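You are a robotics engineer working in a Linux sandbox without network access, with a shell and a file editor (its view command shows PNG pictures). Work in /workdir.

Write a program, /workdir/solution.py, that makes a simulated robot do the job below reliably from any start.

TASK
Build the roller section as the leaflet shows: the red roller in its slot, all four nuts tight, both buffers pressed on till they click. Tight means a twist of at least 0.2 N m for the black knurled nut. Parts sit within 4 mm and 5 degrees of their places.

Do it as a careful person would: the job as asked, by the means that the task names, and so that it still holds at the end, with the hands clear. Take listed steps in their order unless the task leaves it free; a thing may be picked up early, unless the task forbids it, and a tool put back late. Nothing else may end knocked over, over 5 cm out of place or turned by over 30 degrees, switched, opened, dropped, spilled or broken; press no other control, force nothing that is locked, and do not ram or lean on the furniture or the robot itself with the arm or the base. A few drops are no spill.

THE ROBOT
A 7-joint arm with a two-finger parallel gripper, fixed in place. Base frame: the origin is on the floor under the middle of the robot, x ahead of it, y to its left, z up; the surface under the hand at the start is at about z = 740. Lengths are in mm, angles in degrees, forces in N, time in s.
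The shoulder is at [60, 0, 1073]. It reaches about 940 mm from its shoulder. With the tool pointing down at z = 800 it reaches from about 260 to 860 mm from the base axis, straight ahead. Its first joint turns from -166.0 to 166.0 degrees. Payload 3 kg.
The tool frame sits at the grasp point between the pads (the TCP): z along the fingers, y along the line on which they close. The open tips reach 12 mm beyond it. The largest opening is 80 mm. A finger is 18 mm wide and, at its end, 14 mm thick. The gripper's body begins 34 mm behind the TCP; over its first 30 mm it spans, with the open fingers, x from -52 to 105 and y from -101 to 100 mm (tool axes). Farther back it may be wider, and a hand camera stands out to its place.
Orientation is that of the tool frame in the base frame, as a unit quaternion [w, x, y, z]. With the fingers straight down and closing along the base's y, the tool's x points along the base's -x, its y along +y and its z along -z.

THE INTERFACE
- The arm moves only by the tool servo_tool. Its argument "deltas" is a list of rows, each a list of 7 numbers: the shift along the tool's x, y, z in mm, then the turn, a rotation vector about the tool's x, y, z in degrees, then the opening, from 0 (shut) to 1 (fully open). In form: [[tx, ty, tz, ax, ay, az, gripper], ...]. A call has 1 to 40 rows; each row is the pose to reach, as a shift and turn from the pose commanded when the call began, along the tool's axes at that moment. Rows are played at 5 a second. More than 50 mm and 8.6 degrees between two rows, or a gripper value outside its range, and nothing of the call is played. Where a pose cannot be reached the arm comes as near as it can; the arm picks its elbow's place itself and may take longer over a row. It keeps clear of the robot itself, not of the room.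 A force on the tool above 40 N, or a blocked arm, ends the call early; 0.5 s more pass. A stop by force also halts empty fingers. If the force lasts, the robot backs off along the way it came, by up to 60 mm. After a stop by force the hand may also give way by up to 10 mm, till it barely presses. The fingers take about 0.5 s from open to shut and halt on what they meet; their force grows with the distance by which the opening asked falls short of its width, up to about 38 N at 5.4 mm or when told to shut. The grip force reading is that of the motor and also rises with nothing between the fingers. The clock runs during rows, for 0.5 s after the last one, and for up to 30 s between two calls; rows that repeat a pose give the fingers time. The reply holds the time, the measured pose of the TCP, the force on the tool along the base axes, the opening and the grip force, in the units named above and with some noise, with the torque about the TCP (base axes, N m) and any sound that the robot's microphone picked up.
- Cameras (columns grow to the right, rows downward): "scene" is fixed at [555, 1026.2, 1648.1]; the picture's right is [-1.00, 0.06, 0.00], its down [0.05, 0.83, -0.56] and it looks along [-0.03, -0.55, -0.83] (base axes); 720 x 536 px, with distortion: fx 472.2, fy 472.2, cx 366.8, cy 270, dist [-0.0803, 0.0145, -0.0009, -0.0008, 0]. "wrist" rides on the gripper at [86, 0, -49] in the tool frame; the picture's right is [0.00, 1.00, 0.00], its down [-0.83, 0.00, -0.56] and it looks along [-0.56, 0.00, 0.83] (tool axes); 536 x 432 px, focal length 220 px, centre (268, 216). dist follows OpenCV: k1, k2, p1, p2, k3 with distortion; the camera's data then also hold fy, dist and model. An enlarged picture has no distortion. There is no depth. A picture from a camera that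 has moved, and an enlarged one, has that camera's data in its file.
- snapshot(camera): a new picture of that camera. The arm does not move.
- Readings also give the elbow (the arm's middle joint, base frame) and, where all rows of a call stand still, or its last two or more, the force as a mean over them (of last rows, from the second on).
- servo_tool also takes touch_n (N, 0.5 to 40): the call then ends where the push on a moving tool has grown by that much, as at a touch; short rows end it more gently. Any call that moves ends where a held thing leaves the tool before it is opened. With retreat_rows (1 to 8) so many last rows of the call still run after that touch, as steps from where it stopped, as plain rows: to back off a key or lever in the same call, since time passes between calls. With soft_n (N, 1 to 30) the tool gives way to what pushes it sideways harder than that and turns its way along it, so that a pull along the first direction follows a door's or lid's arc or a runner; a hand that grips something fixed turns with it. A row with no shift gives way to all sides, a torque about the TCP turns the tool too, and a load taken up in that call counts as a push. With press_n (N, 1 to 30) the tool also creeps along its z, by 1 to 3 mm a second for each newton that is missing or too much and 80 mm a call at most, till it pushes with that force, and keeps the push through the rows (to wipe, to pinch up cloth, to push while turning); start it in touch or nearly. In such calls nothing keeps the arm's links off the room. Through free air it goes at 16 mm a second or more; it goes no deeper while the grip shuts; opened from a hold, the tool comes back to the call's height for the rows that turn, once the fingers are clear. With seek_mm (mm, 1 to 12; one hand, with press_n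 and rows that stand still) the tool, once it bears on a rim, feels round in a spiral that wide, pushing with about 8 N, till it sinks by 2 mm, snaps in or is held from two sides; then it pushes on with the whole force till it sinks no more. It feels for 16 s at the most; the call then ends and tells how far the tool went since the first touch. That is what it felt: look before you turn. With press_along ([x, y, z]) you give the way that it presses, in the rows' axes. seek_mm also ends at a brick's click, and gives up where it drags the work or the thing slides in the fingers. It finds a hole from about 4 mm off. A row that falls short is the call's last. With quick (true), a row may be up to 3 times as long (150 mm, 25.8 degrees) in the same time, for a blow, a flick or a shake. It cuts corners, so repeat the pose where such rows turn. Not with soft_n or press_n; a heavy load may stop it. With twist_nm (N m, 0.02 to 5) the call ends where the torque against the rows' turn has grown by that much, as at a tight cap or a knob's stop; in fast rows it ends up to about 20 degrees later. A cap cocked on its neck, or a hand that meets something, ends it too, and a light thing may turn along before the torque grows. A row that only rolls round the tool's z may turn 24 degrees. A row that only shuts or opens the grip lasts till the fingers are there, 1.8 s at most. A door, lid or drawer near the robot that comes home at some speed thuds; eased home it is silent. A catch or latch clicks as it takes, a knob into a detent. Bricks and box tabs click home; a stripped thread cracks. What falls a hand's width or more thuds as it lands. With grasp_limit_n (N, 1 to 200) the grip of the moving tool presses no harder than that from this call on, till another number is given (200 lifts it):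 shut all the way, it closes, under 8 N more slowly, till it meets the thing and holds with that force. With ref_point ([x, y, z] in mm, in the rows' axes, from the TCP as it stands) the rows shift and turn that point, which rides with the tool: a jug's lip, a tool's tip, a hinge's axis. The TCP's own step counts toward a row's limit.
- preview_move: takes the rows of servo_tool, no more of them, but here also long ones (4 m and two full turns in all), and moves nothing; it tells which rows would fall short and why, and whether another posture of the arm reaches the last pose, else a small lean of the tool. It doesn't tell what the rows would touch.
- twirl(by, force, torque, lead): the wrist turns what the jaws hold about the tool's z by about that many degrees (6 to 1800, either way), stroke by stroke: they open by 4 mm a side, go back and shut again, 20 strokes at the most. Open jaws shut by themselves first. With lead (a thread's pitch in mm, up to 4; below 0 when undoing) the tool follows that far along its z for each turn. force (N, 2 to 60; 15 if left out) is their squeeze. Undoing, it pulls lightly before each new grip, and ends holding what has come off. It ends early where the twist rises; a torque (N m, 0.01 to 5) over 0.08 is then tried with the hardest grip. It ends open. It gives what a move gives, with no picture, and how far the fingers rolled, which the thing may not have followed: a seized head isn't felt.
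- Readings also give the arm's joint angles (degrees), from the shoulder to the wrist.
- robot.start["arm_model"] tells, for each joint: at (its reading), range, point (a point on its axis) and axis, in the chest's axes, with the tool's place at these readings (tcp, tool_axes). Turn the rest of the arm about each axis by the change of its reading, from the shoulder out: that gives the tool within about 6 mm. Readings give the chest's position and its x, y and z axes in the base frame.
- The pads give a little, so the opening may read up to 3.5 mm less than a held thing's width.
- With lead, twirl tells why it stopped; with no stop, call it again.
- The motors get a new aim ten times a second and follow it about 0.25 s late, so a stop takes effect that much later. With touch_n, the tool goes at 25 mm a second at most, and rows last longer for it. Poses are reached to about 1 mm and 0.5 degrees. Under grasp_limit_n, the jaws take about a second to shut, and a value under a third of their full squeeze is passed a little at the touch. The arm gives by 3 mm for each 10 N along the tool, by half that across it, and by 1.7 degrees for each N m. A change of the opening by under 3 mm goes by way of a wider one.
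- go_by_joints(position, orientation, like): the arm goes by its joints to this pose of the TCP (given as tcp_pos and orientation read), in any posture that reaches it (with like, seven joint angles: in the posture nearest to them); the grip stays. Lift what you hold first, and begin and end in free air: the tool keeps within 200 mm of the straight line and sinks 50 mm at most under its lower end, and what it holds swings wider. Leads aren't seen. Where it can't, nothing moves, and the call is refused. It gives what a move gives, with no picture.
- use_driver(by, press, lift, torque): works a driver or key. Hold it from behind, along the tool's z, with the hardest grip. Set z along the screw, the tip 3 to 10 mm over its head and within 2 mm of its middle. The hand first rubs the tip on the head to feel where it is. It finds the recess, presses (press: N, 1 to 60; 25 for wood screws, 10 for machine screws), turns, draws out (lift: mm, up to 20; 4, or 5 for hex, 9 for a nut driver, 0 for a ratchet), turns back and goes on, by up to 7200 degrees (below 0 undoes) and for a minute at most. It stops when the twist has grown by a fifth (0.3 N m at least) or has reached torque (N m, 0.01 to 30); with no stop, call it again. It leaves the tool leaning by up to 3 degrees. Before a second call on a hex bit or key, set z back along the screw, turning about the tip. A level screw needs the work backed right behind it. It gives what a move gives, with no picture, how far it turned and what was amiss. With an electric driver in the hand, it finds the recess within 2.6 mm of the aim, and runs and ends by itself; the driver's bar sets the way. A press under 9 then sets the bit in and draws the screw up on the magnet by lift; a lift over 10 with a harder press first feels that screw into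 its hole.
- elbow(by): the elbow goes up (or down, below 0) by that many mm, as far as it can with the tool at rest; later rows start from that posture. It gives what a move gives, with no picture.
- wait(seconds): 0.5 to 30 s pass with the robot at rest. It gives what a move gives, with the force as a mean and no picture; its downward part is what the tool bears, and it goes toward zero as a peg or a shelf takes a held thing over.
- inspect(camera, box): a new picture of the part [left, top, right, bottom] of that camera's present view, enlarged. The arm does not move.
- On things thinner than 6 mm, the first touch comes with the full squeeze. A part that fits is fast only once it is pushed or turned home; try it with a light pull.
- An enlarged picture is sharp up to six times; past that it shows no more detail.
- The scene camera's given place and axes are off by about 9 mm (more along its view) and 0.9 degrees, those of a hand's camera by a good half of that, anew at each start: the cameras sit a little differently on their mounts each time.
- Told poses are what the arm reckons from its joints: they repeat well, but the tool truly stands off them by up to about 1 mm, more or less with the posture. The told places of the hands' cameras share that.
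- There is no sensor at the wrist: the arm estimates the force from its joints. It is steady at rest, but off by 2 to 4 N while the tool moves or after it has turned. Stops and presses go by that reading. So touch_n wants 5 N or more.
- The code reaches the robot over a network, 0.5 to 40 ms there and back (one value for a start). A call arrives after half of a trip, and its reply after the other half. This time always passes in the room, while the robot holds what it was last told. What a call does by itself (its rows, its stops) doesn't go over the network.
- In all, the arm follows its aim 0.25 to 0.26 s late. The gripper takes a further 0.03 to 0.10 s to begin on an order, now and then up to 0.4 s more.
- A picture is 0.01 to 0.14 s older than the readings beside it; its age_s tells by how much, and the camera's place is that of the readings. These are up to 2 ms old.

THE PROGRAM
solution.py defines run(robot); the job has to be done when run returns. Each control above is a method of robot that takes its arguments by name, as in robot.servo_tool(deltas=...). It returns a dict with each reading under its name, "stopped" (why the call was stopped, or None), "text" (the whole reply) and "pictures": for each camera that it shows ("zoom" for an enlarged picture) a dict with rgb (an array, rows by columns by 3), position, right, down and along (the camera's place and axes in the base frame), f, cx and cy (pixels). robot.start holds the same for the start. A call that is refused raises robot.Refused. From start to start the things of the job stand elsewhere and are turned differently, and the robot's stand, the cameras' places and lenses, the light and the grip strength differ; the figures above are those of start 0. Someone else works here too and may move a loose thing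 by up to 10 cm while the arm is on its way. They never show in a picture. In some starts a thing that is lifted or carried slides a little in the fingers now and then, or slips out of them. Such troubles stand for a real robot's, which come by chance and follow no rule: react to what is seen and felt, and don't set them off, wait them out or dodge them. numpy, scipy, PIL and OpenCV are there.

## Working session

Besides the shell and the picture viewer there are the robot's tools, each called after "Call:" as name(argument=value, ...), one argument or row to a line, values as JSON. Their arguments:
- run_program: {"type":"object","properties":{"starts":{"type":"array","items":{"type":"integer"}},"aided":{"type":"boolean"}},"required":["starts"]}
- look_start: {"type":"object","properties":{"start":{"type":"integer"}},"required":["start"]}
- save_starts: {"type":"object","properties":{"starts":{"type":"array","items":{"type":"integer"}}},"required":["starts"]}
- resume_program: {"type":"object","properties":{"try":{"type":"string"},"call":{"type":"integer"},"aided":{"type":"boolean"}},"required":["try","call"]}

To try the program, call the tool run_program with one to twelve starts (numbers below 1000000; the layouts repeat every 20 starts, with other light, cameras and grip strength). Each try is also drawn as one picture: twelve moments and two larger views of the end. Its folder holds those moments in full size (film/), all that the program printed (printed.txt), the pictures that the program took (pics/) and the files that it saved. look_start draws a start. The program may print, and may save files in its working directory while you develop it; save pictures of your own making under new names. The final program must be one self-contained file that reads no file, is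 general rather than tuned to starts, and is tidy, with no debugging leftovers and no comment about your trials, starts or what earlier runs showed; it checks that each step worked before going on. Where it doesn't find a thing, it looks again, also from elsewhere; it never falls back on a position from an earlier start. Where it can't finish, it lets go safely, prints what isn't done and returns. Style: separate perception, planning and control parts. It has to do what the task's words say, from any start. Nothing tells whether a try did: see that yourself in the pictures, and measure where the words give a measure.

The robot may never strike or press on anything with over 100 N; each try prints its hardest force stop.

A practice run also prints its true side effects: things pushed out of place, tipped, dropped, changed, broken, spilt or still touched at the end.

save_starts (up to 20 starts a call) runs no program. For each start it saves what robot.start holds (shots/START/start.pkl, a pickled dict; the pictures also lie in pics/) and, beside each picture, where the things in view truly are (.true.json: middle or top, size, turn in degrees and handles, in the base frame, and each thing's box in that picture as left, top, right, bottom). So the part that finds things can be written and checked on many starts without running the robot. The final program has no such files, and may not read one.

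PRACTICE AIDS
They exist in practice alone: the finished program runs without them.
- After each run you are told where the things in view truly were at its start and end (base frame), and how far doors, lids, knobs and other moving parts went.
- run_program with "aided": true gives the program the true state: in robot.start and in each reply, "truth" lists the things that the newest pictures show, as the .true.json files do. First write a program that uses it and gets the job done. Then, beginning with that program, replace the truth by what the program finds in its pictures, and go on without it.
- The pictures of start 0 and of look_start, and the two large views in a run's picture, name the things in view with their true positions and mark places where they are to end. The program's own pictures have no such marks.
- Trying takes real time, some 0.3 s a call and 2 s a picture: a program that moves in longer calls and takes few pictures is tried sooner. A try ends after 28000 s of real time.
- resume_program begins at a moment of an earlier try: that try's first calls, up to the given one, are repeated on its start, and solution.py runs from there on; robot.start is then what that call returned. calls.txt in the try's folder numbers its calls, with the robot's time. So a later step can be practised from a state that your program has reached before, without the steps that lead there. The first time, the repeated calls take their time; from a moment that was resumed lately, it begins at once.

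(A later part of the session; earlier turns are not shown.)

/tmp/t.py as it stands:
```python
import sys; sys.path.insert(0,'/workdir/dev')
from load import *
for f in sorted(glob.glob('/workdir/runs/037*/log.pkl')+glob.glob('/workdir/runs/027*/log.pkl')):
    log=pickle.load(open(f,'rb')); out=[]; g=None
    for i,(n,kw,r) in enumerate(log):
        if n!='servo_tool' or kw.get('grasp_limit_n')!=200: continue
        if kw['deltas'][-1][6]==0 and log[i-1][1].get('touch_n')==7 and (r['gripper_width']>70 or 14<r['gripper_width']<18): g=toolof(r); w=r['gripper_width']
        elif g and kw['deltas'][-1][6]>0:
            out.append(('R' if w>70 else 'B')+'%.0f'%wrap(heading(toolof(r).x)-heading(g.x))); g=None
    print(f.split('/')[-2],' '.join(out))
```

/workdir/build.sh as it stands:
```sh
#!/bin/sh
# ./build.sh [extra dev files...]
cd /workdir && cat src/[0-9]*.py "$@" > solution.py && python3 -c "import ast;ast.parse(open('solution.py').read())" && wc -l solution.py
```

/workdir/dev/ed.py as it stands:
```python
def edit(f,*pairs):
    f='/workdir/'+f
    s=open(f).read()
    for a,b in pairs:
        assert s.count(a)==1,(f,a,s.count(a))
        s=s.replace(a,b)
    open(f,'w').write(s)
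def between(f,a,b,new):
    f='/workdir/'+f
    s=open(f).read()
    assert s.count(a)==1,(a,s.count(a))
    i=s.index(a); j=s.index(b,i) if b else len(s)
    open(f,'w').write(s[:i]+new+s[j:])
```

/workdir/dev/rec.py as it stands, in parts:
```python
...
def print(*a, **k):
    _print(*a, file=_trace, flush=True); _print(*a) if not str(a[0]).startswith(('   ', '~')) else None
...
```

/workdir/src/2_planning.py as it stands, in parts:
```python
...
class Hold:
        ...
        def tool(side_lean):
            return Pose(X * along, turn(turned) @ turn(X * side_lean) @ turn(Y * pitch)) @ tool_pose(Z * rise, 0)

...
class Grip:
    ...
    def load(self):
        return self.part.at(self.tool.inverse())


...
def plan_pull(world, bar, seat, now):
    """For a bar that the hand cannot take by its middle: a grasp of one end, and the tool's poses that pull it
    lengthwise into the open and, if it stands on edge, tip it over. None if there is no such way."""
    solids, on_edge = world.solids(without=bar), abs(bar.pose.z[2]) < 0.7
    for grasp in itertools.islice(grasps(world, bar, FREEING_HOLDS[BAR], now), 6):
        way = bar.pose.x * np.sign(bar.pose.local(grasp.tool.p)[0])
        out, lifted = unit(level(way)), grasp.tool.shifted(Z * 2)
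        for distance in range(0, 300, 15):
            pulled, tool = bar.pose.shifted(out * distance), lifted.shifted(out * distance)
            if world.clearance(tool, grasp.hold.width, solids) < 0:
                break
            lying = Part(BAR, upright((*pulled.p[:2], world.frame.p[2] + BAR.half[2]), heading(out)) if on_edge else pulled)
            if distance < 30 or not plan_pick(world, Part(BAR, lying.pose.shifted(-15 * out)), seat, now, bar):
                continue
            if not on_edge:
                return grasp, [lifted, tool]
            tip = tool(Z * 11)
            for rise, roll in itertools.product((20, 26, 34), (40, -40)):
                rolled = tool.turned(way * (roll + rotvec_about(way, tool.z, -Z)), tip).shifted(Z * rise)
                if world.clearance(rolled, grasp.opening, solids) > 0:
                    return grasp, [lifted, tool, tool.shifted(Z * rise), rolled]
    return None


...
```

```bash
cd /workdir/dev && timeout 300 python3 /tmp/t.py; python3 - <<'E'
import json,glob
f='/workdir/shots/1000/pics/000_scene.true.json'
d=json.load(open(f))
for t in d: print(t)
E
```

```text
027_start44 R-0 R0 R0 R-0 R-0 B3 B0 B3
027_start49 R-0 R-0 R0 R0 R-0 B-1 B2
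027_start53 R-0 R-0 R0 R0 R0 B-2 B2
027_start55 R-0 R0 R-0 R-0 R-0 B-3 B0 B-4
027_start56 R-0 R-1 R-0 R-1 R-1 B3 B1
027_start58 R-1 R-8 R0 R93 R-0 B1 B0 B-3
027_start59 R-0 R-0 R-0 R-0 R-0 B-0 B0 B1
027_start60 R-2 R-0 R-0 R0 R-0 B-0 B0 B3
027_start62 R-0 R-0 R-0 R0 R0 B5 B-0
027_start63 
027_start65 R0 R0 R-0 R1 R0 B-2 B0 B0
027_start67 R-0 R-0 R0 R0 R-0 B-1 B0 B-1
037_start100 R-0 R0 R-0 R0 R0 B-0 B-0 B4
037_start101 R-0 R-0 R-0 R0 R0 R-0 B2 B0 B2
037_start102 R-0 R-0 R0 R0 R0 B5
037_start103 R-0 R0 R-0 R-0 R0 B-0 B0 B-0
037_start104 R-0 R0 R-0 R-0 R-0 B4 B-0 B3
037_start105 R-0 R0 R0 R0 R-4 B-3 B0 B0
037_start106 R-0 R0 R-0 R-0 R0 B0 B0 B1
037_start107 R0 R-0 R0 R-0
037_start108 R0 R0 R0 R0 R-1 B2 B0 B2
037_start109 R-1 R0 R0 R-0 R0 B2 B-1
037_start110 R-0 R-0 R-0 R0 R-0 B-3 B0 B0
037_start111 R0 R-0 R0 R-0 R-0 B0 B-1 B0 B2
time_s
things
```

```bash
cd /workdir/dev && python3 - <<'E'
from ed import *
edit('src/2_planning.py',
("""            tip = tool(Z * 11)
            for rise, roll in itertools.product((20, 26, 34), (40, -40)):
""","""            tip, forward = tool(Z * 11), np.sign(np.cross(Z, way) @ world.leaflet.y)
            for roll, rise in itertools.product((40 * forward, -40 * forward), (20, 26, 34)):
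"""))
E
cd /workdir; cat dev/mk.sh; cat dev/load.py; ls runs | tail -30
```

```text
#!/bin/bash
# usage: dev/mk.sh [run call] [stop_after_n_seats]
cd /workdir; ./build.sh dev/rec.py
if [ -n "$1" ] && [ "$1" != "-" ]; then echo "RESUME = ('$1', $2)" >> solution.py; fi
if [ -n "$3" ]; then cat >> solution.py <<F
_inst0 = Job.install
def _inst(self, seat):
    if len(self.world.fitted) >= $3: _save(self); raise SystemError('dev stop')
    return _inst0(self, seat)
Job.install = _inst
F
fi
python3 -c "import ast;ast.parse(open('/workdir/solution.py').read())"
import pickle,glob,cv2,os,sys,numpy as np
sys.path.insert(0,'/workdir/dev')
np.set_printoptions(precision=2,suppress=True,linewidth=200)
def src():
    g={}
    for f in sorted(glob.glob('/workdir/src/[0-9]*.py')): exec(compile(open(f).read(),f,'exec'),g)
    return g
def load(run):
    "log with the pictures put back"
    run=run if '/' in run else glob.glob(f'/workdir/runs/{run}*')[0]
    log=pickle.load(open(run+'/log.pkl','rb'))
    files=sorted(glob.glob(run+'/pics/*.png'))
    files=[f for f in files if not os.path.basename(f).startswith('000')]
    n0=sum(len(r['pictures']) for _,_,r in log[1:]); files=files[len(files)-n0:]
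    for k,p in log[0][2]['pictures'].items():
        f=f'{run}/pics/000_{k}.png'
        if os.path.exists(f): p['rgb']=cv2.imread(f)[...,::-1].copy()
    it=iter(files)
    for n,kw,r in log[1:]:
        for k,p in r['pictures'].items():
            f=next(it); assert f.endswith(k+'.png'),(f,k); p['rgb']=cv2.imread(f)[...,::-1].copy(); p['file']=f
    return log
G=src(); globals().update({k:v for k,v in G.items() if not k.startswith('__')})
def toolof(r):
    w,x,y,z=r['orientation']; return Pose(r['tcp_pos'],Rotation.from_quat([x,y,z,w]).as_matrix())
def trueframe(ang=135): return upright(turn(Z*(ang-90))@np.array([705,-85,740.]),ang)
def draw(view,items,reach=1.5,solids=(),up=1):
    "items: (pose,faces)"
    im=np.clip(view.rgb[...,::-1],0,255).astype(np.uint8).copy()
    if up!=1: im=cv2.resize(im,None,fx=up,fy=up)
    for pose,faces in items:
        t=Trace(view,pose,faces,solids,reach)
        pts=np.vstack([t.outline(pose,f)[0] for f in faces]); 
        if len(pts):
            pts=pose(pts); pts=pts[view.shows(pts,solids)]
            for p in (view.project(pts)+.5)*up-.5: cv2.circle(im,tuple((p*16).astype(int)),12,(0,0,255),-1,cv2.LINE_AA,4)
        e=t.misfit(pose,0)
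        for p,k in zip((t.targets+.5)*up-.5,e): cv2.circle(im,tuple((p*16).astype(int)),12,(0,255,0) if abs(k)<4 else (255,0,255),-1,cv2.LINE_AA,4)
    return im
def all_views(log,cams=None,bench=None):
    learn=cams is None
    if learn:
        cams={k:Camera(k,log[0][2]['pictures'][k]) for k in('scene','wrist')}; cams['wrist'].learn_mount(cams['wrist'].picture,toolof(log[0][2]))
    D={}; last=log[0][2]; tool=toolof(last)
    for i,(n,kw,r) in enumerate(log):
        if 'tcp_pos' in r: last=r; tool=toolof(r)
        if n in('snapshot','inspect'):
            cam=cams[kw['camera']]; pic=list(r['pictures'].values())[0]
            if cam.on_hand:
                if learn: cam.learn_mount(pic,toolof(last))
                tool=cam.tool_at(pic)
            hs=hand_solids(tool,last['gripper_width'])
            v=View(cam,pic,told_pose(pic), [hs[0]]+hs[-6:] if cam.name=='wrist' else hs)
            v.file=pic['file']; v.zoom=n=='inspect'; v.i=i; v.tool=tool; v.width=last['gripper_width']
            if n=='snapshot': v.balance(bench)
            D[i]=v
    return cams,D
class _U(pickle.Unpickler):
    def persistent_load(s,n): return None if n=='REC' else G[n]
def state(run,n=None):
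    "the Job's dict as saved at call n (default the last)"
    run=run if '/' in run else glob.glob(f'/workdir/runs/{run}*')[0]
    fs={int(f.split('_')[-1][:-4]):f for f in glob.glob(run+'/state_*.pkl')}
    n=max(k for k in fs if n is None or k<=n)
    import types
    return types.SimpleNamespace(**_U(open(fs[n],'rb')).load())
def replay(run,n=None):
    "state, views by call number (with the run's own calibration), log"
    st=state(run,n); log=load(run)
    _,D=all_views(log,{'scene':st.eyes.scene,'wrist':st.eyes.wrist},st.eyes.bench)
    return st,D,log
def sheet(ims,out='/tmp/a.png',cols=3,size=(536,432)):
    ims=[cv2.resize(i,size,interpolation=cv2.INTER_AREA) for i in ims]
    while len(ims)%cols: ims.append(0*ims[0])
    cv2.imwrite(out,np.vstack([np.hstack(ims[k:k+cols]) for k in range(0,len(ims),cols)]))
Part.sided=False
035_start21
035_start22
035_start23
035_start24
035_start25
035_start26
035_start27
035_start28
036_start21
036_start22
036_start23
036_start24
036_start27
036_start28
037_start100
037_start101
037_start102
037_start103
037_start104
037_start105
037_start106
037_start107
037_start108
037_start109
037_start110
037_start111
038_start111
039_start111
040_start111
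041_start13
```

```bash
cd /workdir; ls runs/041_start13 | head; cat runs/041_start13/printed.txt | tail -20; dev/mk.sh; tail -5 solution.py; cat dev/rec.py
```

```text
pics
1941 solution.py
    self.troubles = (Trouble, robot.Refused)
    self.arm.clicked = False
    for p in self.world.loose: p.sided = p.sided or p.kind is BUFFER
Job.fetch, Job.begin, Job.__init__ = _fetch, _begin, _init
Part.sided = False


# ---- dev recorder ----
import pickle as _pk, time as _time, traceback as _tb
np.set_printoptions(precision=2, suppress=True, linewidth=200)
_STD = ('clock', 'tcp_pos', 'orientation', 'force', 'moment', 'gripper_width', 'gripper_force', 'joint angles', 'elbow', 'chest position', 'chest axes')
_trace = open('trace.txt', 'w'); _print = print
def print(*a, **k):
    _print(*a, file=_trace, flush=True); _print(*a) if not str(a[0]).startswith(('   ', '~')) else None
class _Rec:
    def __init__(s, robot):
        s._r = robot; s.start = robot.start; s.Refused = robot.Refused; s.log = [('start', {}, s._slim(robot.start))]; s.t0 = _time.time()
    def _slim(s, r):
        r = dict(r); r['pictures'] = {k: {a: b for a, b in v.items() if a != 'rgb'} for k, v in r.get('pictures', {}).items()}; return r
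    def __getattr__(s, name):
        f = getattr(s._r, name)
        def call(**kw):
            r = f(**kw); s.log.append((name, kw, s._slim(r)))
            if name not in ('snapshot', 'inspect'):
                ex = [l for l in r['text'].split('\n') if l.split(':')[0] not in _STD and not l.startswith('joints allow') and not l.startswith('truth')]
                q = r.get('joint angles', [0] * 7)
                print(f"   #{len(s.log)-1} {name[:5]} n={len(kw.get('deltas', []))} { {k: v for k, v in kw.items() if k != 'deltas'} or ''} p={r.get("tcp_pos")} F={r.get("force")} M={r.get("moment")[2]} w={r.get('gripper_width')} q3={q[2]:.0f} q7={q[6]:.0f} t={r.get('clock')} {ex or ''}")
            return r
        return call
_run = run
def run(robot):
    global REC
    REC = _Rec(robot)
    try: _run(REC)
    except Exception: print(_tb.format_exc())
    finally:
        _pk.dump(REC.log, open('log.pkl', 'wb')); print('real time', _time.time() - REC.t0)


def _spy(name, show):
    f = globals()[name]
    def g(*a, **k):
        t = _time.time(); r = f(*a, **k)
        try: print('~', name, show(r, *a), '(%.1fs)' % (_time.time() - t))
        except Exception as e: print('~', name, 'spy', repr(e))
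        return r
    globals()[name] = g
def _pp(p): return f'{p.kind.name} {p.pose.p} x{p.pose.x} z{p.pose.z} seen {p.seen:.2f}'
def _pg(g): return g and f'tool {g.tool.p} yaw/lean {yaw_and_lean(g.tool)} open {g.opening} w {g.hold.width}'
_spy('find_parts', lambda r, *a: ''.join('\n~     ' + _pp(p) for p in r))
_spy('measure', lambda r, *a: _pp(r))
_spy('plan_pick', lambda r, *a: _pg(r))
_spy('plan_pull', lambda r, *a: r and (_pg(r[0]), [s.p for s in r[1]]))
_spy('fit_frame', lambda r, v, *a: (r[0].p, heading(r[0].x), r[1], v[0].camera.correction.p, rotvec(v[0].camera.correction.R)))
_spy('find_leaflet', lambda r, *a: r and (r.p, heading(r.x)))
def _spym(name, after=None):
    f = getattr(Job, name)
    def g(self, *a, **k):
        print('~ ==', name, getattr(a[0], 'name', '') if a else '', 'real %.0f' % (_time.time() - REC.t0)); r = f(self, *a, **k)
        if after: print('~', name, after(self))
        return r
    setattr(Job, name, g)
for _n in ('fetch', 'place', 'tighten', 'survey', 'pull_clear', 'put_back', 'recover', 'make_way', 'press_home'): _spym(_n)
_loc = Job.locate
def _locate(self, part, doubt):
    pose = part.pose; f = _loc(self, part, doubt)
    if not self.grip: print('~ locate', part.kind.name, f and (pose.local(f.pose.p), rotvec(pose.R.T @ f.pose.R), round(f.seen, 2)))
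    return f
Job.locate = _locate
_ll = Job.last_look
def _last(self, part, tool):
    t = _ll(self, part, tool); print('~ last look', t and t.p - tool.p); return t
Job.last_look = _last
_spym('measure_grip', lambda j: (j.grip.tool.inverse().p, rotvec(DOWN @ j.grip.tool.R.T), 'part', (j.arm.pose @ j.grip.tool.inverse()).p))

# state pickles for resuming
class _P(_pk.Pickler):
    def persistent_id(s, o):
        if isinstance(o, _Rec): return 'REC'
        if isinstance(o, type) and globals().get(o.__name__) is o and o.__name__ in _CLS: return o.__name__
        if isinstance(o, View): return 'Z'
        if isinstance(o, Kind): return next(k for k, v in globals().items() if v is o)
class _U(_pk.Unpickler):
    def persistent_load(s, n): return globals()[n]
_CLS = {k for k, v in list(globals().items()) if isinstance(v, type) and v.__module__ == Job.__module__}
_fetch0, _begin0, _tight0 = Job.fetch, Job.begin, Job.tighten
RESUME = None
def _save(job):
    n = len(REC.log) - 1 + (RESUME[1] if RESUME else 0)
    with open(f'state_{n}.pkl', 'wb') as f: _P(f).dump({k: v for k, v in job.__dict__.items() if k != 'troubles'})
    print('~ state', n)
def _fetch(self, seat):
    _save(self); return _fetch0(self, seat)
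def _begin(self):
    if not RESUME: return _begin0(self)
def _init(self, robot, _i=Job.__init__):
    if not RESUME: return _i(self, robot)
    import glob as _g
    self.__dict__.update(_U(open(_g.glob(f'/workdir/runs/{RESUME[0]}/state_{RESUME[1]}.pkl')[0], 'rb')).load())
    self.troubles = (Trouble, robot.Refused)
    self.arm.clicked = False
    for p in self.world.loose: p.sided = p.sided or p.kind is BUFFER
Job.fetch, Job.begin, Job.__init__ = _fetch, _begin, _init
Part.sided = Falsecat: runs/041_start13/printed.txt: No such file or directory
```

Call:
run_program(
  starts=[112,113,114,115,116,117,118,119,120,121,122,123],
)

```text
start 112: the program ran to its end; ended at 1179 s after 751 calls; force stops 0; side effects: none; picture: runs/042_start112/film.png
truly, at the start (base frame, mm): grey drum roller middle [695.0, 90.0, 770.0], turned 135.0 degrees; grey drum roller middle [599.0, 186.0, 770.0], turned 135.0 degrees; grey drum roller middle [827.0, 170.0, 770.0], turned 135.0 degrees; red brake roller middle [647.0, 138.0, 770.0], turned 135.0 degrees; grey drum roller middle [779.0, 218.0, 770.0], turned 135.0 degrees; blue keeper bar middle [396.0, 440.0, 758.0], turned 133.0 degrees; blue keeper bar middle [366.0, 394.0, 758.0], turned 133.0 degrees; black knurled nut middle [383.0, 672.0, 753.0], turned 136.0 degrees; black knurled nut middle [329.0, 704.0, 753.0], turned 131.0 degrees; yellow end buffer middle [294.0, 737.0, 768.0], turned 137.0 degrees; black knurled nut middle [340.0, 629.0, 753.0], turned 135.0 degrees; black knurled nut middle [302.0, 669.0, 753.0], turned 132.0 degrees; yellow end buffer middle [261.0, 708.0, 768.0], turned 135.0 degrees
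truly, at the end (base frame, mm): grey drum roller middle [650.0, 349.0, 782.0], turned 135.0 degrees; grey drum roller middle [605.0, 394.0, 782.0], turned 135.0 degrees; grey drum roller middle [559.0, 440.0, 782.0], turned 135.0 degrees; red brake roller middle [514.0, 484.0, 782.0], turned 135.0 degrees; grey drum roller middle [469.0, 529.0, 782.0], turned 135.0 degrees; blue keeper bar middle [592.0, 471.0, 790.0], turned 135.0 degrees; blue keeper bar middle [527.0, 406.0, 790.0], turned 135.0 degrees; black knurled nut middle [722.0, 339.0, 800.0], turned 111.0 degrees; black knurled nut middle [459.0, 602.0, 800.0], turned 112.0 degrees; yellow end buffer middle [421.0, 602.0, 810.0], turned 138.0 degrees; black knurled nut middle [658.0, 275.0, 800.0], turned 116.0 degrees; black knurled nut middle [395.0, 538.0, 800.0], turned 114.0 degrees; yellow end buffer middle [395.0, 576.0, 810.0], turned -180.0 degrees; leaflet middle [314.0, 250.0, 873.0], turned 134.0 degrees
The roller section is built.
real time 773.3319067955017

start 113: the program ran to its end; ended at 1157 s after 690 calls; force stops 0; side effects: none; picture: runs/042_start113/film.png
truly, at the start (base frame, mm): grey drum roller middle [695.0, 90.0, 770.0], turned 135.0 degrees; grey drum roller middle [599.0, 186.0, 770.0], turned 135.0 degrees; grey drum roller middle [827.0, 170.0, 770.0], turned 135.0 degrees; red brake roller middle [647.0, 138.0, 770.0], turned 135.0 degrees; grey drum roller middle [779.0, 218.0, 770.0], turned 135.0 degrees; blue keeper bar middle [421.0, 411.0, 758.0], turned 137.0 degrees; blue keeper bar middle [346.0, 378.0, 748.0], turned 132.0 degrees; black knurled nut middle [380.0, 654.0, 753.0], turned 131.0 degrees; black knurled nut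 middle [342.0, 693.0, 753.0], turned 122.0 degrees; yellow end buffer middle [303.0, 748.0, 768.0], turned 125.0 degrees; black knurled nut middle [340.0, 629.0, 753.0], turned 135.0 degrees; black knurled nut middle [284.0, 672.0, 753.0], turned 135.0 degrees; yellow end buffer middle [246.0, 713.0, 768.0], turned 136.0 degrees; leaflet middle [323.0, 230.0, 873.0], turned 135.0 degrees
truly, at the end (base frame, mm): grey drum roller middle [650.0, 349.0, 782.0], turned 135.0 degrees; grey drum roller middle [605.0, 394.0, 782.0], turned 135.0 degrees; grey drum roller middle [560.0, 439.0, 782.0], turned 135.0 degrees; red brake roller middle [513.0, 484.0, 782.0], turned 135.0 degrees; grey drum roller middle [469.0, 529.0, 782.0], turned 135.0 degrees; blue keeper bar middle [591.0, 471.0, 790.0], turned 135.0 degrees; blue keeper bar middle [527.0, 406.0, 790.0], turned 135.0 degrees; black knurled nut middle [722.0, 339.0, 800.0], turned 110.0 degrees; black knurled nut middle [459.0, 602.0, 800.0], turned 100.0 degrees; yellow end buffer middle [422.0, 602.0, 810.0], turned 126.0 degrees; black knurled nut middle [658.0, 275.0, 800.0], turned 114.0 degrees; black knurled nut middle [395.0, 538.0, 800.0], turned 114.0 degrees; yellow end buffer middle [395.0, 576.0, 810.0], turned 91.0 degrees; leaflet middle [320.0, 226.0, 873.0], turned 136.0 degrees
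The roller section is built.
real time 738.1775612831116

start 114: the program ran to its end; ended at 1169 s after 729 calls; force stops 0; side effects: none; picture: runs/042_start114/film.png
truly, at the start (base frame, mm): grey drum roller middle [555.0, -428.0, 770.0], turned 90.0 degrees; grey drum roller middle [555.0, -292.0, 770.0], turned 90.0 degrees; grey drum roller middle [705.0, -464.0, 770.0], turned 90.0 degrees; red brake roller middle [555.0, -360.0, 770.0], turned 90.0 degrees; grey drum roller middle [705.0, -396.0, 770.0], turned 90.0 degrees; blue keeper bar middle [598.0, -10.0, 758.0], turned 90.0 degrees; blue keeper bar middle [551.0, -4.0, 758.0], turned 91.0 degrees; black knurled nut middle [732.0, 216.0, 753.0], turned 88.0 degrees; black knurled nut middle [745.0, 260.0, 753.0], turned 90.0 degrees; yellow end buffer middle [725.0, 303.0, 768.0], turned 90.0 degrees; black knurled nut middle [673.0, 218.0, 753.0], turned 86.0 degrees; black knurled nut middle [685.0, 260.0, 753.0], turned 90.0 degrees; yellow end buffer middle [670.0, 301.0, 768.0], turned 93.0 degrees; leaflet middle [396.0, -85.0, 873.0], turned 90.0 degrees
truly, at the end (base frame, mm): grey drum roller middle [706.0, -213.0, 782.0], turned 90.0 degrees; grey drum roller middle [706.0, -149.0, 782.0], turned 90.0 degrees; grey drum roller middle [706.0, -85.0, 782.0], turned 90.0 degrees; red brake roller middle [706.0, -21.0, 782.0], turned 90.0 degrees; grey drum roller middle [706.0, 43.0, 782.0], turned 90.0 degrees; blue keeper bar middle [751.0, -85.0, 790.0], turned 90.0 degrees; blue keeper bar middle [660.0, -85.0, 790.0], turned 90.0 degrees; black knurled nut middle [750.0, -271.0, 800.0], turned 68.0 degrees; black knurled nut middle [750.0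, 101.0, 800.0], turned 69.0 degrees; yellow end buffer middle [724.0, 128.0, 810.0], turned 89.0 degrees; black knurled nut middle [660.0, -271.0, 800.0], turned 66.0 degrees; black knurled nut middle [660.0, 101.0, 800.0], turned 69.0 degrees; yellow end buffer middle [686.0, 128.0, 810.0], turned 47.0 degrees; leaflet middle [396.0, -85.0, 873.0], turned 90.0 degrees
The roller section is built.
real time 818.1411778926849

start 115: the program ran to its end; ended at 1182 s after 753 calls; force stops 0; side effects: none; picture: runs/042_start115/film.png
truly, at the start (base frame, mm): grey drum roller middle [695.0, 90.0, 770.0], turned 135.0 degrees; grey drum roller middle [599.0, 186.0, 770.0], turned 135.0 degrees; grey drum roller middle [827.0, 170.0, 770.0], turned 135.0 degrees; red brake roller middle [647.0, 138.0, 770.0], turned 135.0 degrees; grey drum roller middle [779.0, 218.0, 770.0], turned 135.0 degrees; blue keeper bar middle [428.0, 411.0, 758.0], turned 138.0 degrees; blue keeper bar middle [378.0, 368.0, 753.0], turned 140.0 degrees; black knurled nut middle [369.0, 664.0, 753.0], turned 130.0 degrees; black knurled nut middle [343.0, 710.0, 753.0], turned 142.0 degrees; yellow end buffer middle [305.0, 748.0, 768.0], turned 160.0 degrees; black knurled nut middle [340.0, 629.0, 753.0], turned 135.0 degrees; black knurled nut middle [301.0, 668.0, 753.0], turned 135.0 degrees; yellow end buffer middle [278.0, 706.0, 768.0], turned 139.0 degrees; leaflet middle [370.0, 178.0, 873.0], turned 134.0 degrees
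truly, at the end (base frame, mm): grey drum roller middle [650.0, 349.0, 782.0], turned 135.0 degrees; grey drum roller middle [605.0, 394.0, 782.0], turned 135.0 degrees; grey drum roller middle [560.0, 439.0, 782.0], turned 135.0 degrees; red brake roller middle [514.0, 485.0, 782.0], turned 135.0 degrees; grey drum roller middle [469.0, 529.0, 782.0], turned 135.0 degrees; blue keeper bar middle [592.0, 470.0, 790.0], turned 135.0 degrees; blue keeper bar middle [527.0, 406.0, 790.0], turned 135.0 degrees; black knurled nut middle [722.0, 339.0, 800.0], turned 112.0 degrees; black knurled nut middle [459.0, 602.0, 800.0], turned 122.0 degrees; yellow end buffer middle [422.0, 602.0, 810.0], turned 160.0 degrees; black knurled nut middle [658.0, 275.0, 800.0], turned 115.0 degrees; black knurled nut middle [395.0, 538.0, 800.0], turned 116.0 degrees; yellow end buffer middle [395.0, 576.0, 810.0], turned 95.0 degrees; leaflet middle [370.0, 178.0, 873.0], turned 134.0 degrees
The roller section is built.
real time 811.5637605190277

start 116: the program ran to its end; ended at 1184 s after 736 calls; force stops 0; side effects: none; picture: runs/042_start116/film.png
truly, at the start (base frame, mm): grey drum roller middle [695.0, 90.0, 770.0], turned 135.0 degrees; grey drum roller middle [599.0, 186.0, 770.0], turned 135.0 degrees; grey drum roller middle [827.0, 170.0, 770.0], turned 135.0 degrees; red brake roller middle [647.0, 138.0, 770.0], turned 135.0 degrees; grey drum roller middle [779.0, 218.0, 770.0], turned 135.0 degrees; blue keeper bar middle [420.0, 415.0, 758.0], turned 132.0 degrees; blue keeper bar middle [376.0, 354.0, 748.0], turned 136.0 degrees; black knurled nut middle [381.0, 670.0, 753.0], turned 141.0 degrees; black knurled nut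 middle [333.0, 724.0, 753.0], turned 118.0 degrees; yellow end buffer middle [283.0, 750.0, 768.0], turned 137.0 degrees; black knurled nut middle [340.0, 629.0, 753.0], turned 135.0 degrees; black knurled nut middle [315.0, 674.0, 753.0], turned 139.0 degrees; yellow end buffer middle [261.0, 690.0, 768.0], turned 135.0 degrees; leaflet middle [340.0, 220.0, 873.0], turned 135.0 degrees
truly, at the end (base frame, mm): grey drum roller middle [650.0, 349.0, 782.0], turned 135.0 degrees; grey drum roller middle [605.0, 394.0, 782.0], turned 135.0 degrees; grey drum roller middle [559.0, 439.0, 782.0], turned 135.0 degrees; red brake roller middle [514.0, 485.0, 782.0], turned 135.0 degrees; grey drum roller middle [469.0, 529.0, 782.0], turned 135.0 degrees; blue keeper bar middle [591.0, 471.0, 790.0], turned 135.0 degrees; blue keeper bar middle [526.0, 406.0, 790.0], turned 135.0 degrees; black knurled nut middle [722.0, 339.0, 800.0], turned 120.0 degrees; black knurled nut middle [459.0, 602.0, 800.0], turned 98.0 degrees; yellow end buffer middle [422.0, 602.0, 810.0], turned 137.0 degrees; black knurled nut middle [658.0, 275.0, 800.0], turned 114.0 degrees; black knurled nut middle [395.0, 538.0, 800.0], turned 118.0 degrees; yellow end buffer middle [395.0, 576.0, 810.0], turned 91.0 degrees; leaflet middle [340.0, 220.0, 873.0], turned 135.0 degrees
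The roller section is built.
real time 788.4545454978943

start 117: the program ran to its end; ended at 1153 s after 709 calls; force stops 0; side effects: none; picture: runs/042_start117/film.png
truly, at the start (base frame, mm): grey drum roller middle [695.0, 90.0, 770.0], turned 135.0 degrees; grey drum roller middle [599.0, 186.0, 770.0], turned 135.0 degrees; grey drum roller middle [827.0, 170.0, 770.0], turned 135.0 degrees; red brake roller middle [647.0, 138.0, 770.0], turned 135.0 degrees; grey drum roller middle [779.0, 218.0, 770.0], turned 135.0 degrees; blue keeper bar middle [430.0, 416.0, 758.0], turned 135.0 degrees; blue keeper bar middle [387.0, 374.0, 758.0], turned 132.0 degrees; black knurled nut middle [383.0, 671.0, 753.0], turned 135.0 degrees; black knurled nut middle [331.0, 725.0, 753.0], turned 117.0 degrees; yellow end buffer middle [305.0, 767.0, 768.0], turned 139.0 degrees; black knurled nut middle [340.0, 629.0, 753.0], turned 135.0 degrees; black knurled nut middle [291.0, 685.0, 753.0], turned 111.0 degrees; yellow end buffer middle [260.0, 726.0, 768.0], turned 137.0 degrees; leaflet middle [340.0, 220.0, 873.0], turned 135.0 degrees
truly, at the end (base frame, mm): grey drum roller middle [650.0, 349.0, 782.0], turned 135.0 degrees; grey drum roller middle [605.0, 393.0, 782.0], turned 135.0 degrees; grey drum roller middle [559.0, 439.0, 782.0], turned 135.0 degrees; red brake roller middle [514.0, 485.0, 782.0], turned 135.0 degrees; grey drum roller middle [469.0, 530.0, 782.0], turned 135.0 degrees; blue keeper bar middle [592.0, 470.0, 790.0], turned 135.0 degrees; blue keeper bar middle [526.0, 407.0, 790.0], turned 135.0 degrees; black knurled nut middle [722.0, 339.0, 800.0], turned 117.0 degrees; black knurled nut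 middle [459.0, 602.0, 800.0], turned 99.0 degrees; yellow end buffer middle [422.0, 602.0, 810.0], turned 140.0 degrees; black knurled nut middle [658.0, 275.0, 800.0], turned 117.0 degrees; black knurled nut middle [395.0, 538.0, 800.0], turned 94.0 degrees; yellow end buffer middle [395.0, 576.0, 810.0], turned 92.0 degrees; leaflet middle [340.0, 220.0, 873.0], turned 135.0 degrees
The roller section is built.
real time 746.5588109493256

start 118: the program ran to its end; ended at 1241 s after 771 calls; force stops 0; side effects: none; picture: runs/042_start118/film.png
truly, at the start (base frame, mm): grey drum roller middle [695.0, 90.0, 770.0], turned 135.0 degrees; grey drum roller middle [599.0, 186.0, 770.0], turned 135.0 degrees; grey drum roller middle [827.0, 170.0, 770.0], turned 135.0 degrees; red brake roller middle [647.0, 138.0, 770.0], turned 135.0 degrees; grey drum roller middle [779.0, 218.0, 770.0], turned 135.0 degrees; blue keeper bar middle [400.0, 431.0, 758.0], turned 134.0 degrees; blue keeper bar middle [357.0, 383.0, 752.0], turned 138.0 degrees; black knurled nut middle [377.0, 653.0, 753.0], turned 132.0 degrees; black knurled nut middle [345.0, 685.0, 753.0], turned 129.0 degrees; yellow end buffer middle [289.0, 745.0, 768.0], turned 134.0 degrees; black knurled nut middle [340.0, 629.0, 753.0], turned 135.0 degrees; black knurled nut middle [301.0, 668.0, 753.0], turned 135.0 degrees; yellow end buffer middle [260.0, 692.0, 768.0], turned 142.0 degrees; leaflet middle [351.0, 201.0, 873.0], turned 135.0 degrees
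truly, at the end (base frame, mm): grey drum roller middle [650.0, 349.0, 782.0], turned 135.0 degrees; grey drum roller middle [605.0, 394.0, 782.0], turned 135.0 degrees; grey drum roller middle [560.0, 439.0, 782.0], turned 135.0 degrees; red brake roller middle [514.0, 485.0, 782.0], turned 135.0 degrees; grey drum roller middle [469.0, 530.0, 782.0], turned 135.0 degrees; blue keeper bar middle [591.0, 471.0, 790.0], turned 135.0 degrees; blue keeper bar middle [526.0, 406.0, 790.0], turned 135.0 degrees; black knurled nut middle [722.0, 339.0, 800.0], turned 110.0 degrees; black knurled nut middle [459.0, 602.0, 800.0], turned 107.0 degrees; yellow end buffer middle [422.0, 602.0, 810.0], turned 128.0 degrees; black knurled nut middle [658.0, 275.0, 800.0], turned 114.0 degrees; black knurled nut middle [395.0, 538.0, 800.0], turned 112.0 degrees; yellow end buffer middle [395.0, 576.0, 810.0], turned -173.0 degrees; leaflet middle [351.0, 201.0, 873.0], turned 135.0 degrees
roller 3: the part slipped out of the fingers
The roller section is built.
real time 800.9845583438873

start 119: the program ran to its end; ended at 1228 s after 752 calls; force stops 0; side effects: none; picture: runs/042_start119/film.png
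truly, at the start (base frame, mm): grey drum roller middle [695.0, 90.0, 770.0], turned 135.0 degrees; grey drum roller middle [599.0, 186.0, 770.0], turned 135.0 degrees; grey drum roller middle [827.0, 170.0, 770.0], turned 135.0 degrees; red brake roller middle [647.0, 138.0, 770.0], turned 135.0 degrees; grey drum roller middle [779.0, 218.0, 770.0], turned 135.0 degrees; blue keeper bar middle [419.0, 408.0, 758.0], turned 135.0 degrees; blue keeper bar middle [393.0, 341.0, 744.0], turned 134.0 degrees; black knurled nut middle [397.0, 679.0, 753.0], turned 135.0 degrees; black knurled nut middle [356.0, 701.0, 753.0], turned 138.0 degrees; yellow end buffer middle [302.0, 770.0, 768.0], turned 140.0 degrees; black knurled nut middle [351.0, 642.0, 753.0], turned 127.0 degrees; black knurled nut middle [317.0, 675.0, 753.0], turned 133.0 degrees; yellow end buffer middle [279.0, 727.0, 768.0], turned 131.0 degrees; leaflet middle [340.0, 220.0, 873.0], turned 135.0 degrees
truly, at the end (base frame, mm): grey drum roller middle [650.0, 349.0, 782.0], turned 135.0 degrees; grey drum roller middle [605.0, 394.0, 782.0], turned 135.0 degrees; grey drum roller middle [559.0, 440.0, 782.0], turned 135.0 degrees; red brake roller middle [514.0, 484.0, 782.0], turned 135.0 degrees; grey drum roller middle [469.0, 530.0, 782.0], turned 135.0 degrees; blue keeper bar middle [591.0, 471.0, 790.0], turned 135.0 degrees; blue keeper bar middle [527.0, 407.0, 790.0], turned 135.0 degrees; black knurled nut middle [722.0, 339.0, 800.0], turned 114.0 degrees; black knurled nut middle [459.0, 602.0, 800.0], turned 117.0 degrees; yellow end buffer middle [421.0, 602.0, 810.0], turned 141.0 degrees; black knurled nut middle [658.0, 275.0, 800.0], turned 105.0 degrees; black knurled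 nut middle [395.0, 538.0, 800.0], turned 111.0 degrees; yellow end buffer middle [395.0, 576.0, 810.0], turned 86.0 degrees; leaflet middle [340.0, 220.0, 873.0], turned 135.0 degrees
The roller section is built.
real time 780.9264116287231

start 120: the program ran to its end; ended at 1209 s after 787 calls; force stops 0; side effects: none; picture: runs/042_start120/film.png
truly, at the start (base frame, mm): grey drum roller middle [695.0, 90.0, 770.0], turned 135.0 degrees; grey drum roller middle [599.0, 186.0, 770.0], turned 135.0 degrees; grey drum roller middle [827.0, 170.0, 770.0], turned 135.0 degrees; red brake roller middle [647.0, 138.0, 770.0], turned 135.0 degrees; grey drum roller middle [779.0, 218.0, 770.0], turned 135.0 degrees; blue keeper bar middle [430.0, 416.0, 758.0], turned 135.0 degrees; blue keeper bar middle [386.0, 376.0, 758.0], turned 132.0 degrees; black knurled nut middle [383.0, 671.0, 753.0], turned 135.0 degrees; black knurled nut middle [343.0, 711.0, 753.0], turned 135.0 degrees; yellow end buffer middle [286.0, 739.0, 768.0], turned 131.0 degrees; black knurled nut middle [343.0, 612.0, 753.0], turned 138.0 degrees; black knurled nut middle [313.0, 652.0, 753.0], turned 143.0 degrees; yellow end buffer middle [260.0, 706.0, 768.0], turned 130.0 degrees; leaflet middle [296.0, 268.0, 873.0], turned 135.0 degrees
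truly, at the end (base frame, mm): grey drum roller middle [650.0, 349.0, 782.0], turned 135.0 degrees; grey drum roller middle [605.0, 394.0, 782.0], turned 135.0 degrees; grey drum roller middle [559.0, 439.0, 782.0], turned 135.0 degrees; red brake roller middle [514.0, 484.0, 782.0], turned 135.0 degrees; grey drum roller middle [468.0, 529.0, 782.0], turned 135.0 degrees; blue keeper bar middle [591.0, 471.0, 790.0], turned 135.0 degrees; blue keeper bar middle [527.0, 406.0, 790.0], turned 135.0 degrees; black knurled nut middle [722.0, 339.0, 800.0], turned 114.0 degrees; black knurled nut middle [459.0, 602.0, 800.0], turned 114.0 degrees; yellow end buffer middle [421.0, 602.0, 810.0], turned 131.0 degrees; black knurled nut middle [658.0, 275.0, 800.0], turned 117.0 degrees; black knurled nut middle [395.0, 538.0, 800.0], turned 120.0 degrees; yellow end buffer middle [395.0, 576.0, 810.0], turned 85.0 degrees; leaflet middle [296.0, 268.0, 873.0], turned 135.0 degrees
bar 1: bar 1 did not go down into its place
bar 1: the keeper bar keeps shifting in the fingers
bar 1: the keeper bar keeps shifting in the fingers
The roller section is built.
real time 771.0969002246857

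start 121: the program ran to its end; ended at 1144 s after 702 calls; force stops 0; side effects: none; picture: runs/042_start121/film.png
truly, at the start (base frame, mm): grey drum roller middle [555.0, -428.0, 770.0], turned 90.0 degrees; grey drum roller middle [555.0, -292.0, 770.0], turned 90.0 degrees; grey drum roller middle [705.0, -464.0, 770.0], turned 90.0 degrees; red brake roller middle [555.0, -360.0, 770.0], turned 90.0 degrees; grey drum roller middle [705.0, -396.0, 770.0], turned 90.0 degrees; blue keeper bar middle [591.0, 23.0, 758.0], turned 87.0 degrees; blue keeper bar middle [535.0, 29.0, 758.0], turned 88.0 degrees; black knurled nut middle [754.0, 217.0, 753.0], turned 85.0 degrees; black knurled nut middle [729.0, 274.0, 753.0], turned 95.0 degrees; yellow end buffer middle [758.0, 325.0, 768.0], turned 81.0 degrees; black knurled nut middle [702.0, 206.0, 753.0], turned 91.0 degrees; black knurled nut middle [685.0, 260.0, 753.0], turned 90.0 degrees; yellow end buffer middle [692.0, 330.0, 768.0], turned 83.0 degrees
truly, at the end (base frame, mm): grey drum roller middle [706.0, -213.0, 782.0], turned 90.0 degrees; grey drum roller middle [706.0, -149.0, 782.0], turned 90.0 degrees; grey drum roller middle [706.0, -85.0, 782.0], turned 90.0 degrees; red brake roller middle [706.0, -21.0, 782.0], turned 90.0 degrees; grey drum roller middle [706.0, 43.0, 782.0], turned 90.0 degrees; blue keeper bar middle [751.0, -85.0, 790.0], turned 90.0 degrees; blue keeper bar middle [660.0, -84.0, 790.0], turned 90.0 degrees; black knurled nut middle [750.0, -271.0, 800.0], turned 47.0 degrees; black knurled nut middle [750.0, 101.0, 800.0], turned 73.0 degrees; yellow end buffer middle [724.0, 128.0, 810.0], turned 81.0 degrees; black knurled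 nut middle [660.0, -271.0, 800.0], turned 54.0 degrees; black knurled nut middle [660.0, 101.0, 800.0], turned 36.0 degrees; yellow end buffer middle [686.0, 128.0, 810.0], turned 38.0 degrees; leaflet middle [392.0, -70.0, 873.0], turned 89.0 degrees
The roller section is built.
real time 747.3400392532349

start 122: the program ran to its end; ended at 1148 s after 730 calls; force stops 0; side effects: none; picture: runs/042_start122/film.png
truly, at the start (base frame, mm): grey drum roller middle [695.0, 90.0, 770.0], turned 135.0 degrees; grey drum roller middle [599.0, 186.0, 770.0], turned 135.0 degrees; grey drum roller middle [827.0, 170.0, 770.0], turned 135.0 degrees; red brake roller middle [647.0, 138.0, 770.0], turned 135.0 degrees; grey drum roller middle [779.0, 218.0, 770.0], turned 135.0 degrees; blue keeper bar middle [427.0, 415.0, 758.0], turned 130.0 degrees; blue keeper bar middle [393.0, 379.0, 758.0], turned 135.0 degrees; black knurled nut middle [381.0, 650.0, 753.0], turned 132.0 degrees; black knurled nut middle [354.0, 690.0, 753.0], turned 141.0 degrees; yellow end buffer middle [303.0, 749.0, 768.0], turned 134.0 degrees; black knurled nut middle [340.0, 629.0, 753.0], turned 135.0 degrees; black knurled nut middle [301.0, 668.0, 753.0], turned 135.0 degrees; yellow end buffer middle [253.0, 695.0, 768.0], turned 133.0 degrees; leaflet middle [333.0, 219.0, 873.0], turned 134.0 degrees
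truly, at the end (base frame, mm): grey drum roller middle [650.0, 349.0, 782.0], turned 135.0 degrees; grey drum roller middle [604.0, 394.0, 782.0], turned 135.0 degrees; grey drum roller middle [559.0, 439.0, 782.0], turned 135.0 degrees; red brake roller middle [514.0, 484.0, 782.0], turned 135.0 degrees; grey drum roller middle [469.0, 530.0, 782.0], turned 135.0 degrees; blue keeper bar middle [591.0, 471.0, 790.0], turned 135.0 degrees; blue keeper bar middle [526.0, 407.0, 790.0], turned 135.0 degrees; black knurled nut middle [722.0, 339.0, 800.0], turned 112.0 degrees; black knurled nut middle [459.0, 602.0, 800.0], turned 120.0 degrees; yellow end buffer middle [421.0, 602.0, 810.0], turned 134.0 degrees; black knurled nut middle [658.0, 275.0, 800.0], turned 113.0 degrees; black knurled nut middle [395.0, 538.0, 800.0], turned 116.0 degrees; yellow end buffer middle [395.0, 576.0, 810.0], turned 88.0 degrees; leaflet middle [333.0, 219.0, 873.0], turned 134.0 degrees
The roller section is built.
real time 742.3401787281036

start 123: the program ran to its end; ended at 1281 s after 762 calls; force stops 0; side effects: none; picture: runs/042_start123/film.png
truly, at the start (base frame, mm): grey drum roller middle [695.0, 90.0, 770.0], turned 135.0 degrees; grey drum roller middle [599.0, 186.0, 770.0], turned 135.0 degrees; grey drum roller middle [827.0, 170.0, 770.0], turned 135.0 degrees; red brake roller middle [647.0, 138.0, 770.0], turned 135.0 degrees; grey drum roller middle [779.0, 218.0, 770.0], turned 135.0 degrees; blue keeper bar middle [436.0, 429.0, 758.0], turned 135.0 degrees; blue keeper bar middle [387.0, 369.0, 758.0], turned 135.0 degrees; black knurled nut middle [383.0, 671.0, 753.0], turned 135.0 degrees; black knurled nut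 middle [359.0, 709.0, 753.0], turned 135.0 degrees; yellow end buffer middle [320.0, 747.0, 768.0], turned 132.0 degrees; black knurled nut middle [337.0, 612.0, 753.0], turned 137.0 degrees; black knurled nut middle [294.0, 684.0, 753.0], turned 136.0 degrees; yellow end buffer middle [273.0, 730.0, 768.0], turned 131.0 degrees; leaflet middle [297.0, 271.0, 873.0], turned 134.0 degrees
truly, at the end (base frame, mm): grey drum roller middle [650.0, 348.0, 782.0], turned 135.0 degrees; grey drum roller middle [605.0, 394.0, 782.0], turned 135.0 degrees; grey drum roller middle [560.0, 439.0, 782.0], turned 135.0 degrees; red brake roller middle [514.0, 484.0, 782.0], turned 135.0 degrees; grey drum roller middle [469.0, 529.0, 782.0], turned 135.0 degrees; blue keeper bar middle [591.0, 471.0, 790.0], turned 135.0 degrees; blue keeper bar middle [527.0, 406.0, 790.0], turned 135.0 degrees; black knurled nut middle [722.0, 339.0, 800.0], turned 116.0 degrees; black knurled nut middle [459.0, 602.0, 800.0], turned 117.0 degrees; yellow end buffer middle [422.0, 602.0, 810.0], turned 132.0 degrees; black knurled nut middle [658.0, 275.0, 800.0], turned 135.0 degrees; black knurled nut middle [395.0, 538.0, 800.0], turned 116.0 degrees; yellow end buffer middle [395.0, 576.0, 810.0], turned 84.0 degrees; leaflet middle [297.0, 271.0, 873.0], turned 134.0 degrees
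roller 5: the part slipped out of the fingers
nut 3: the part slipped out of the fingers
The roller section is built.
real time 853.7005567550659
```

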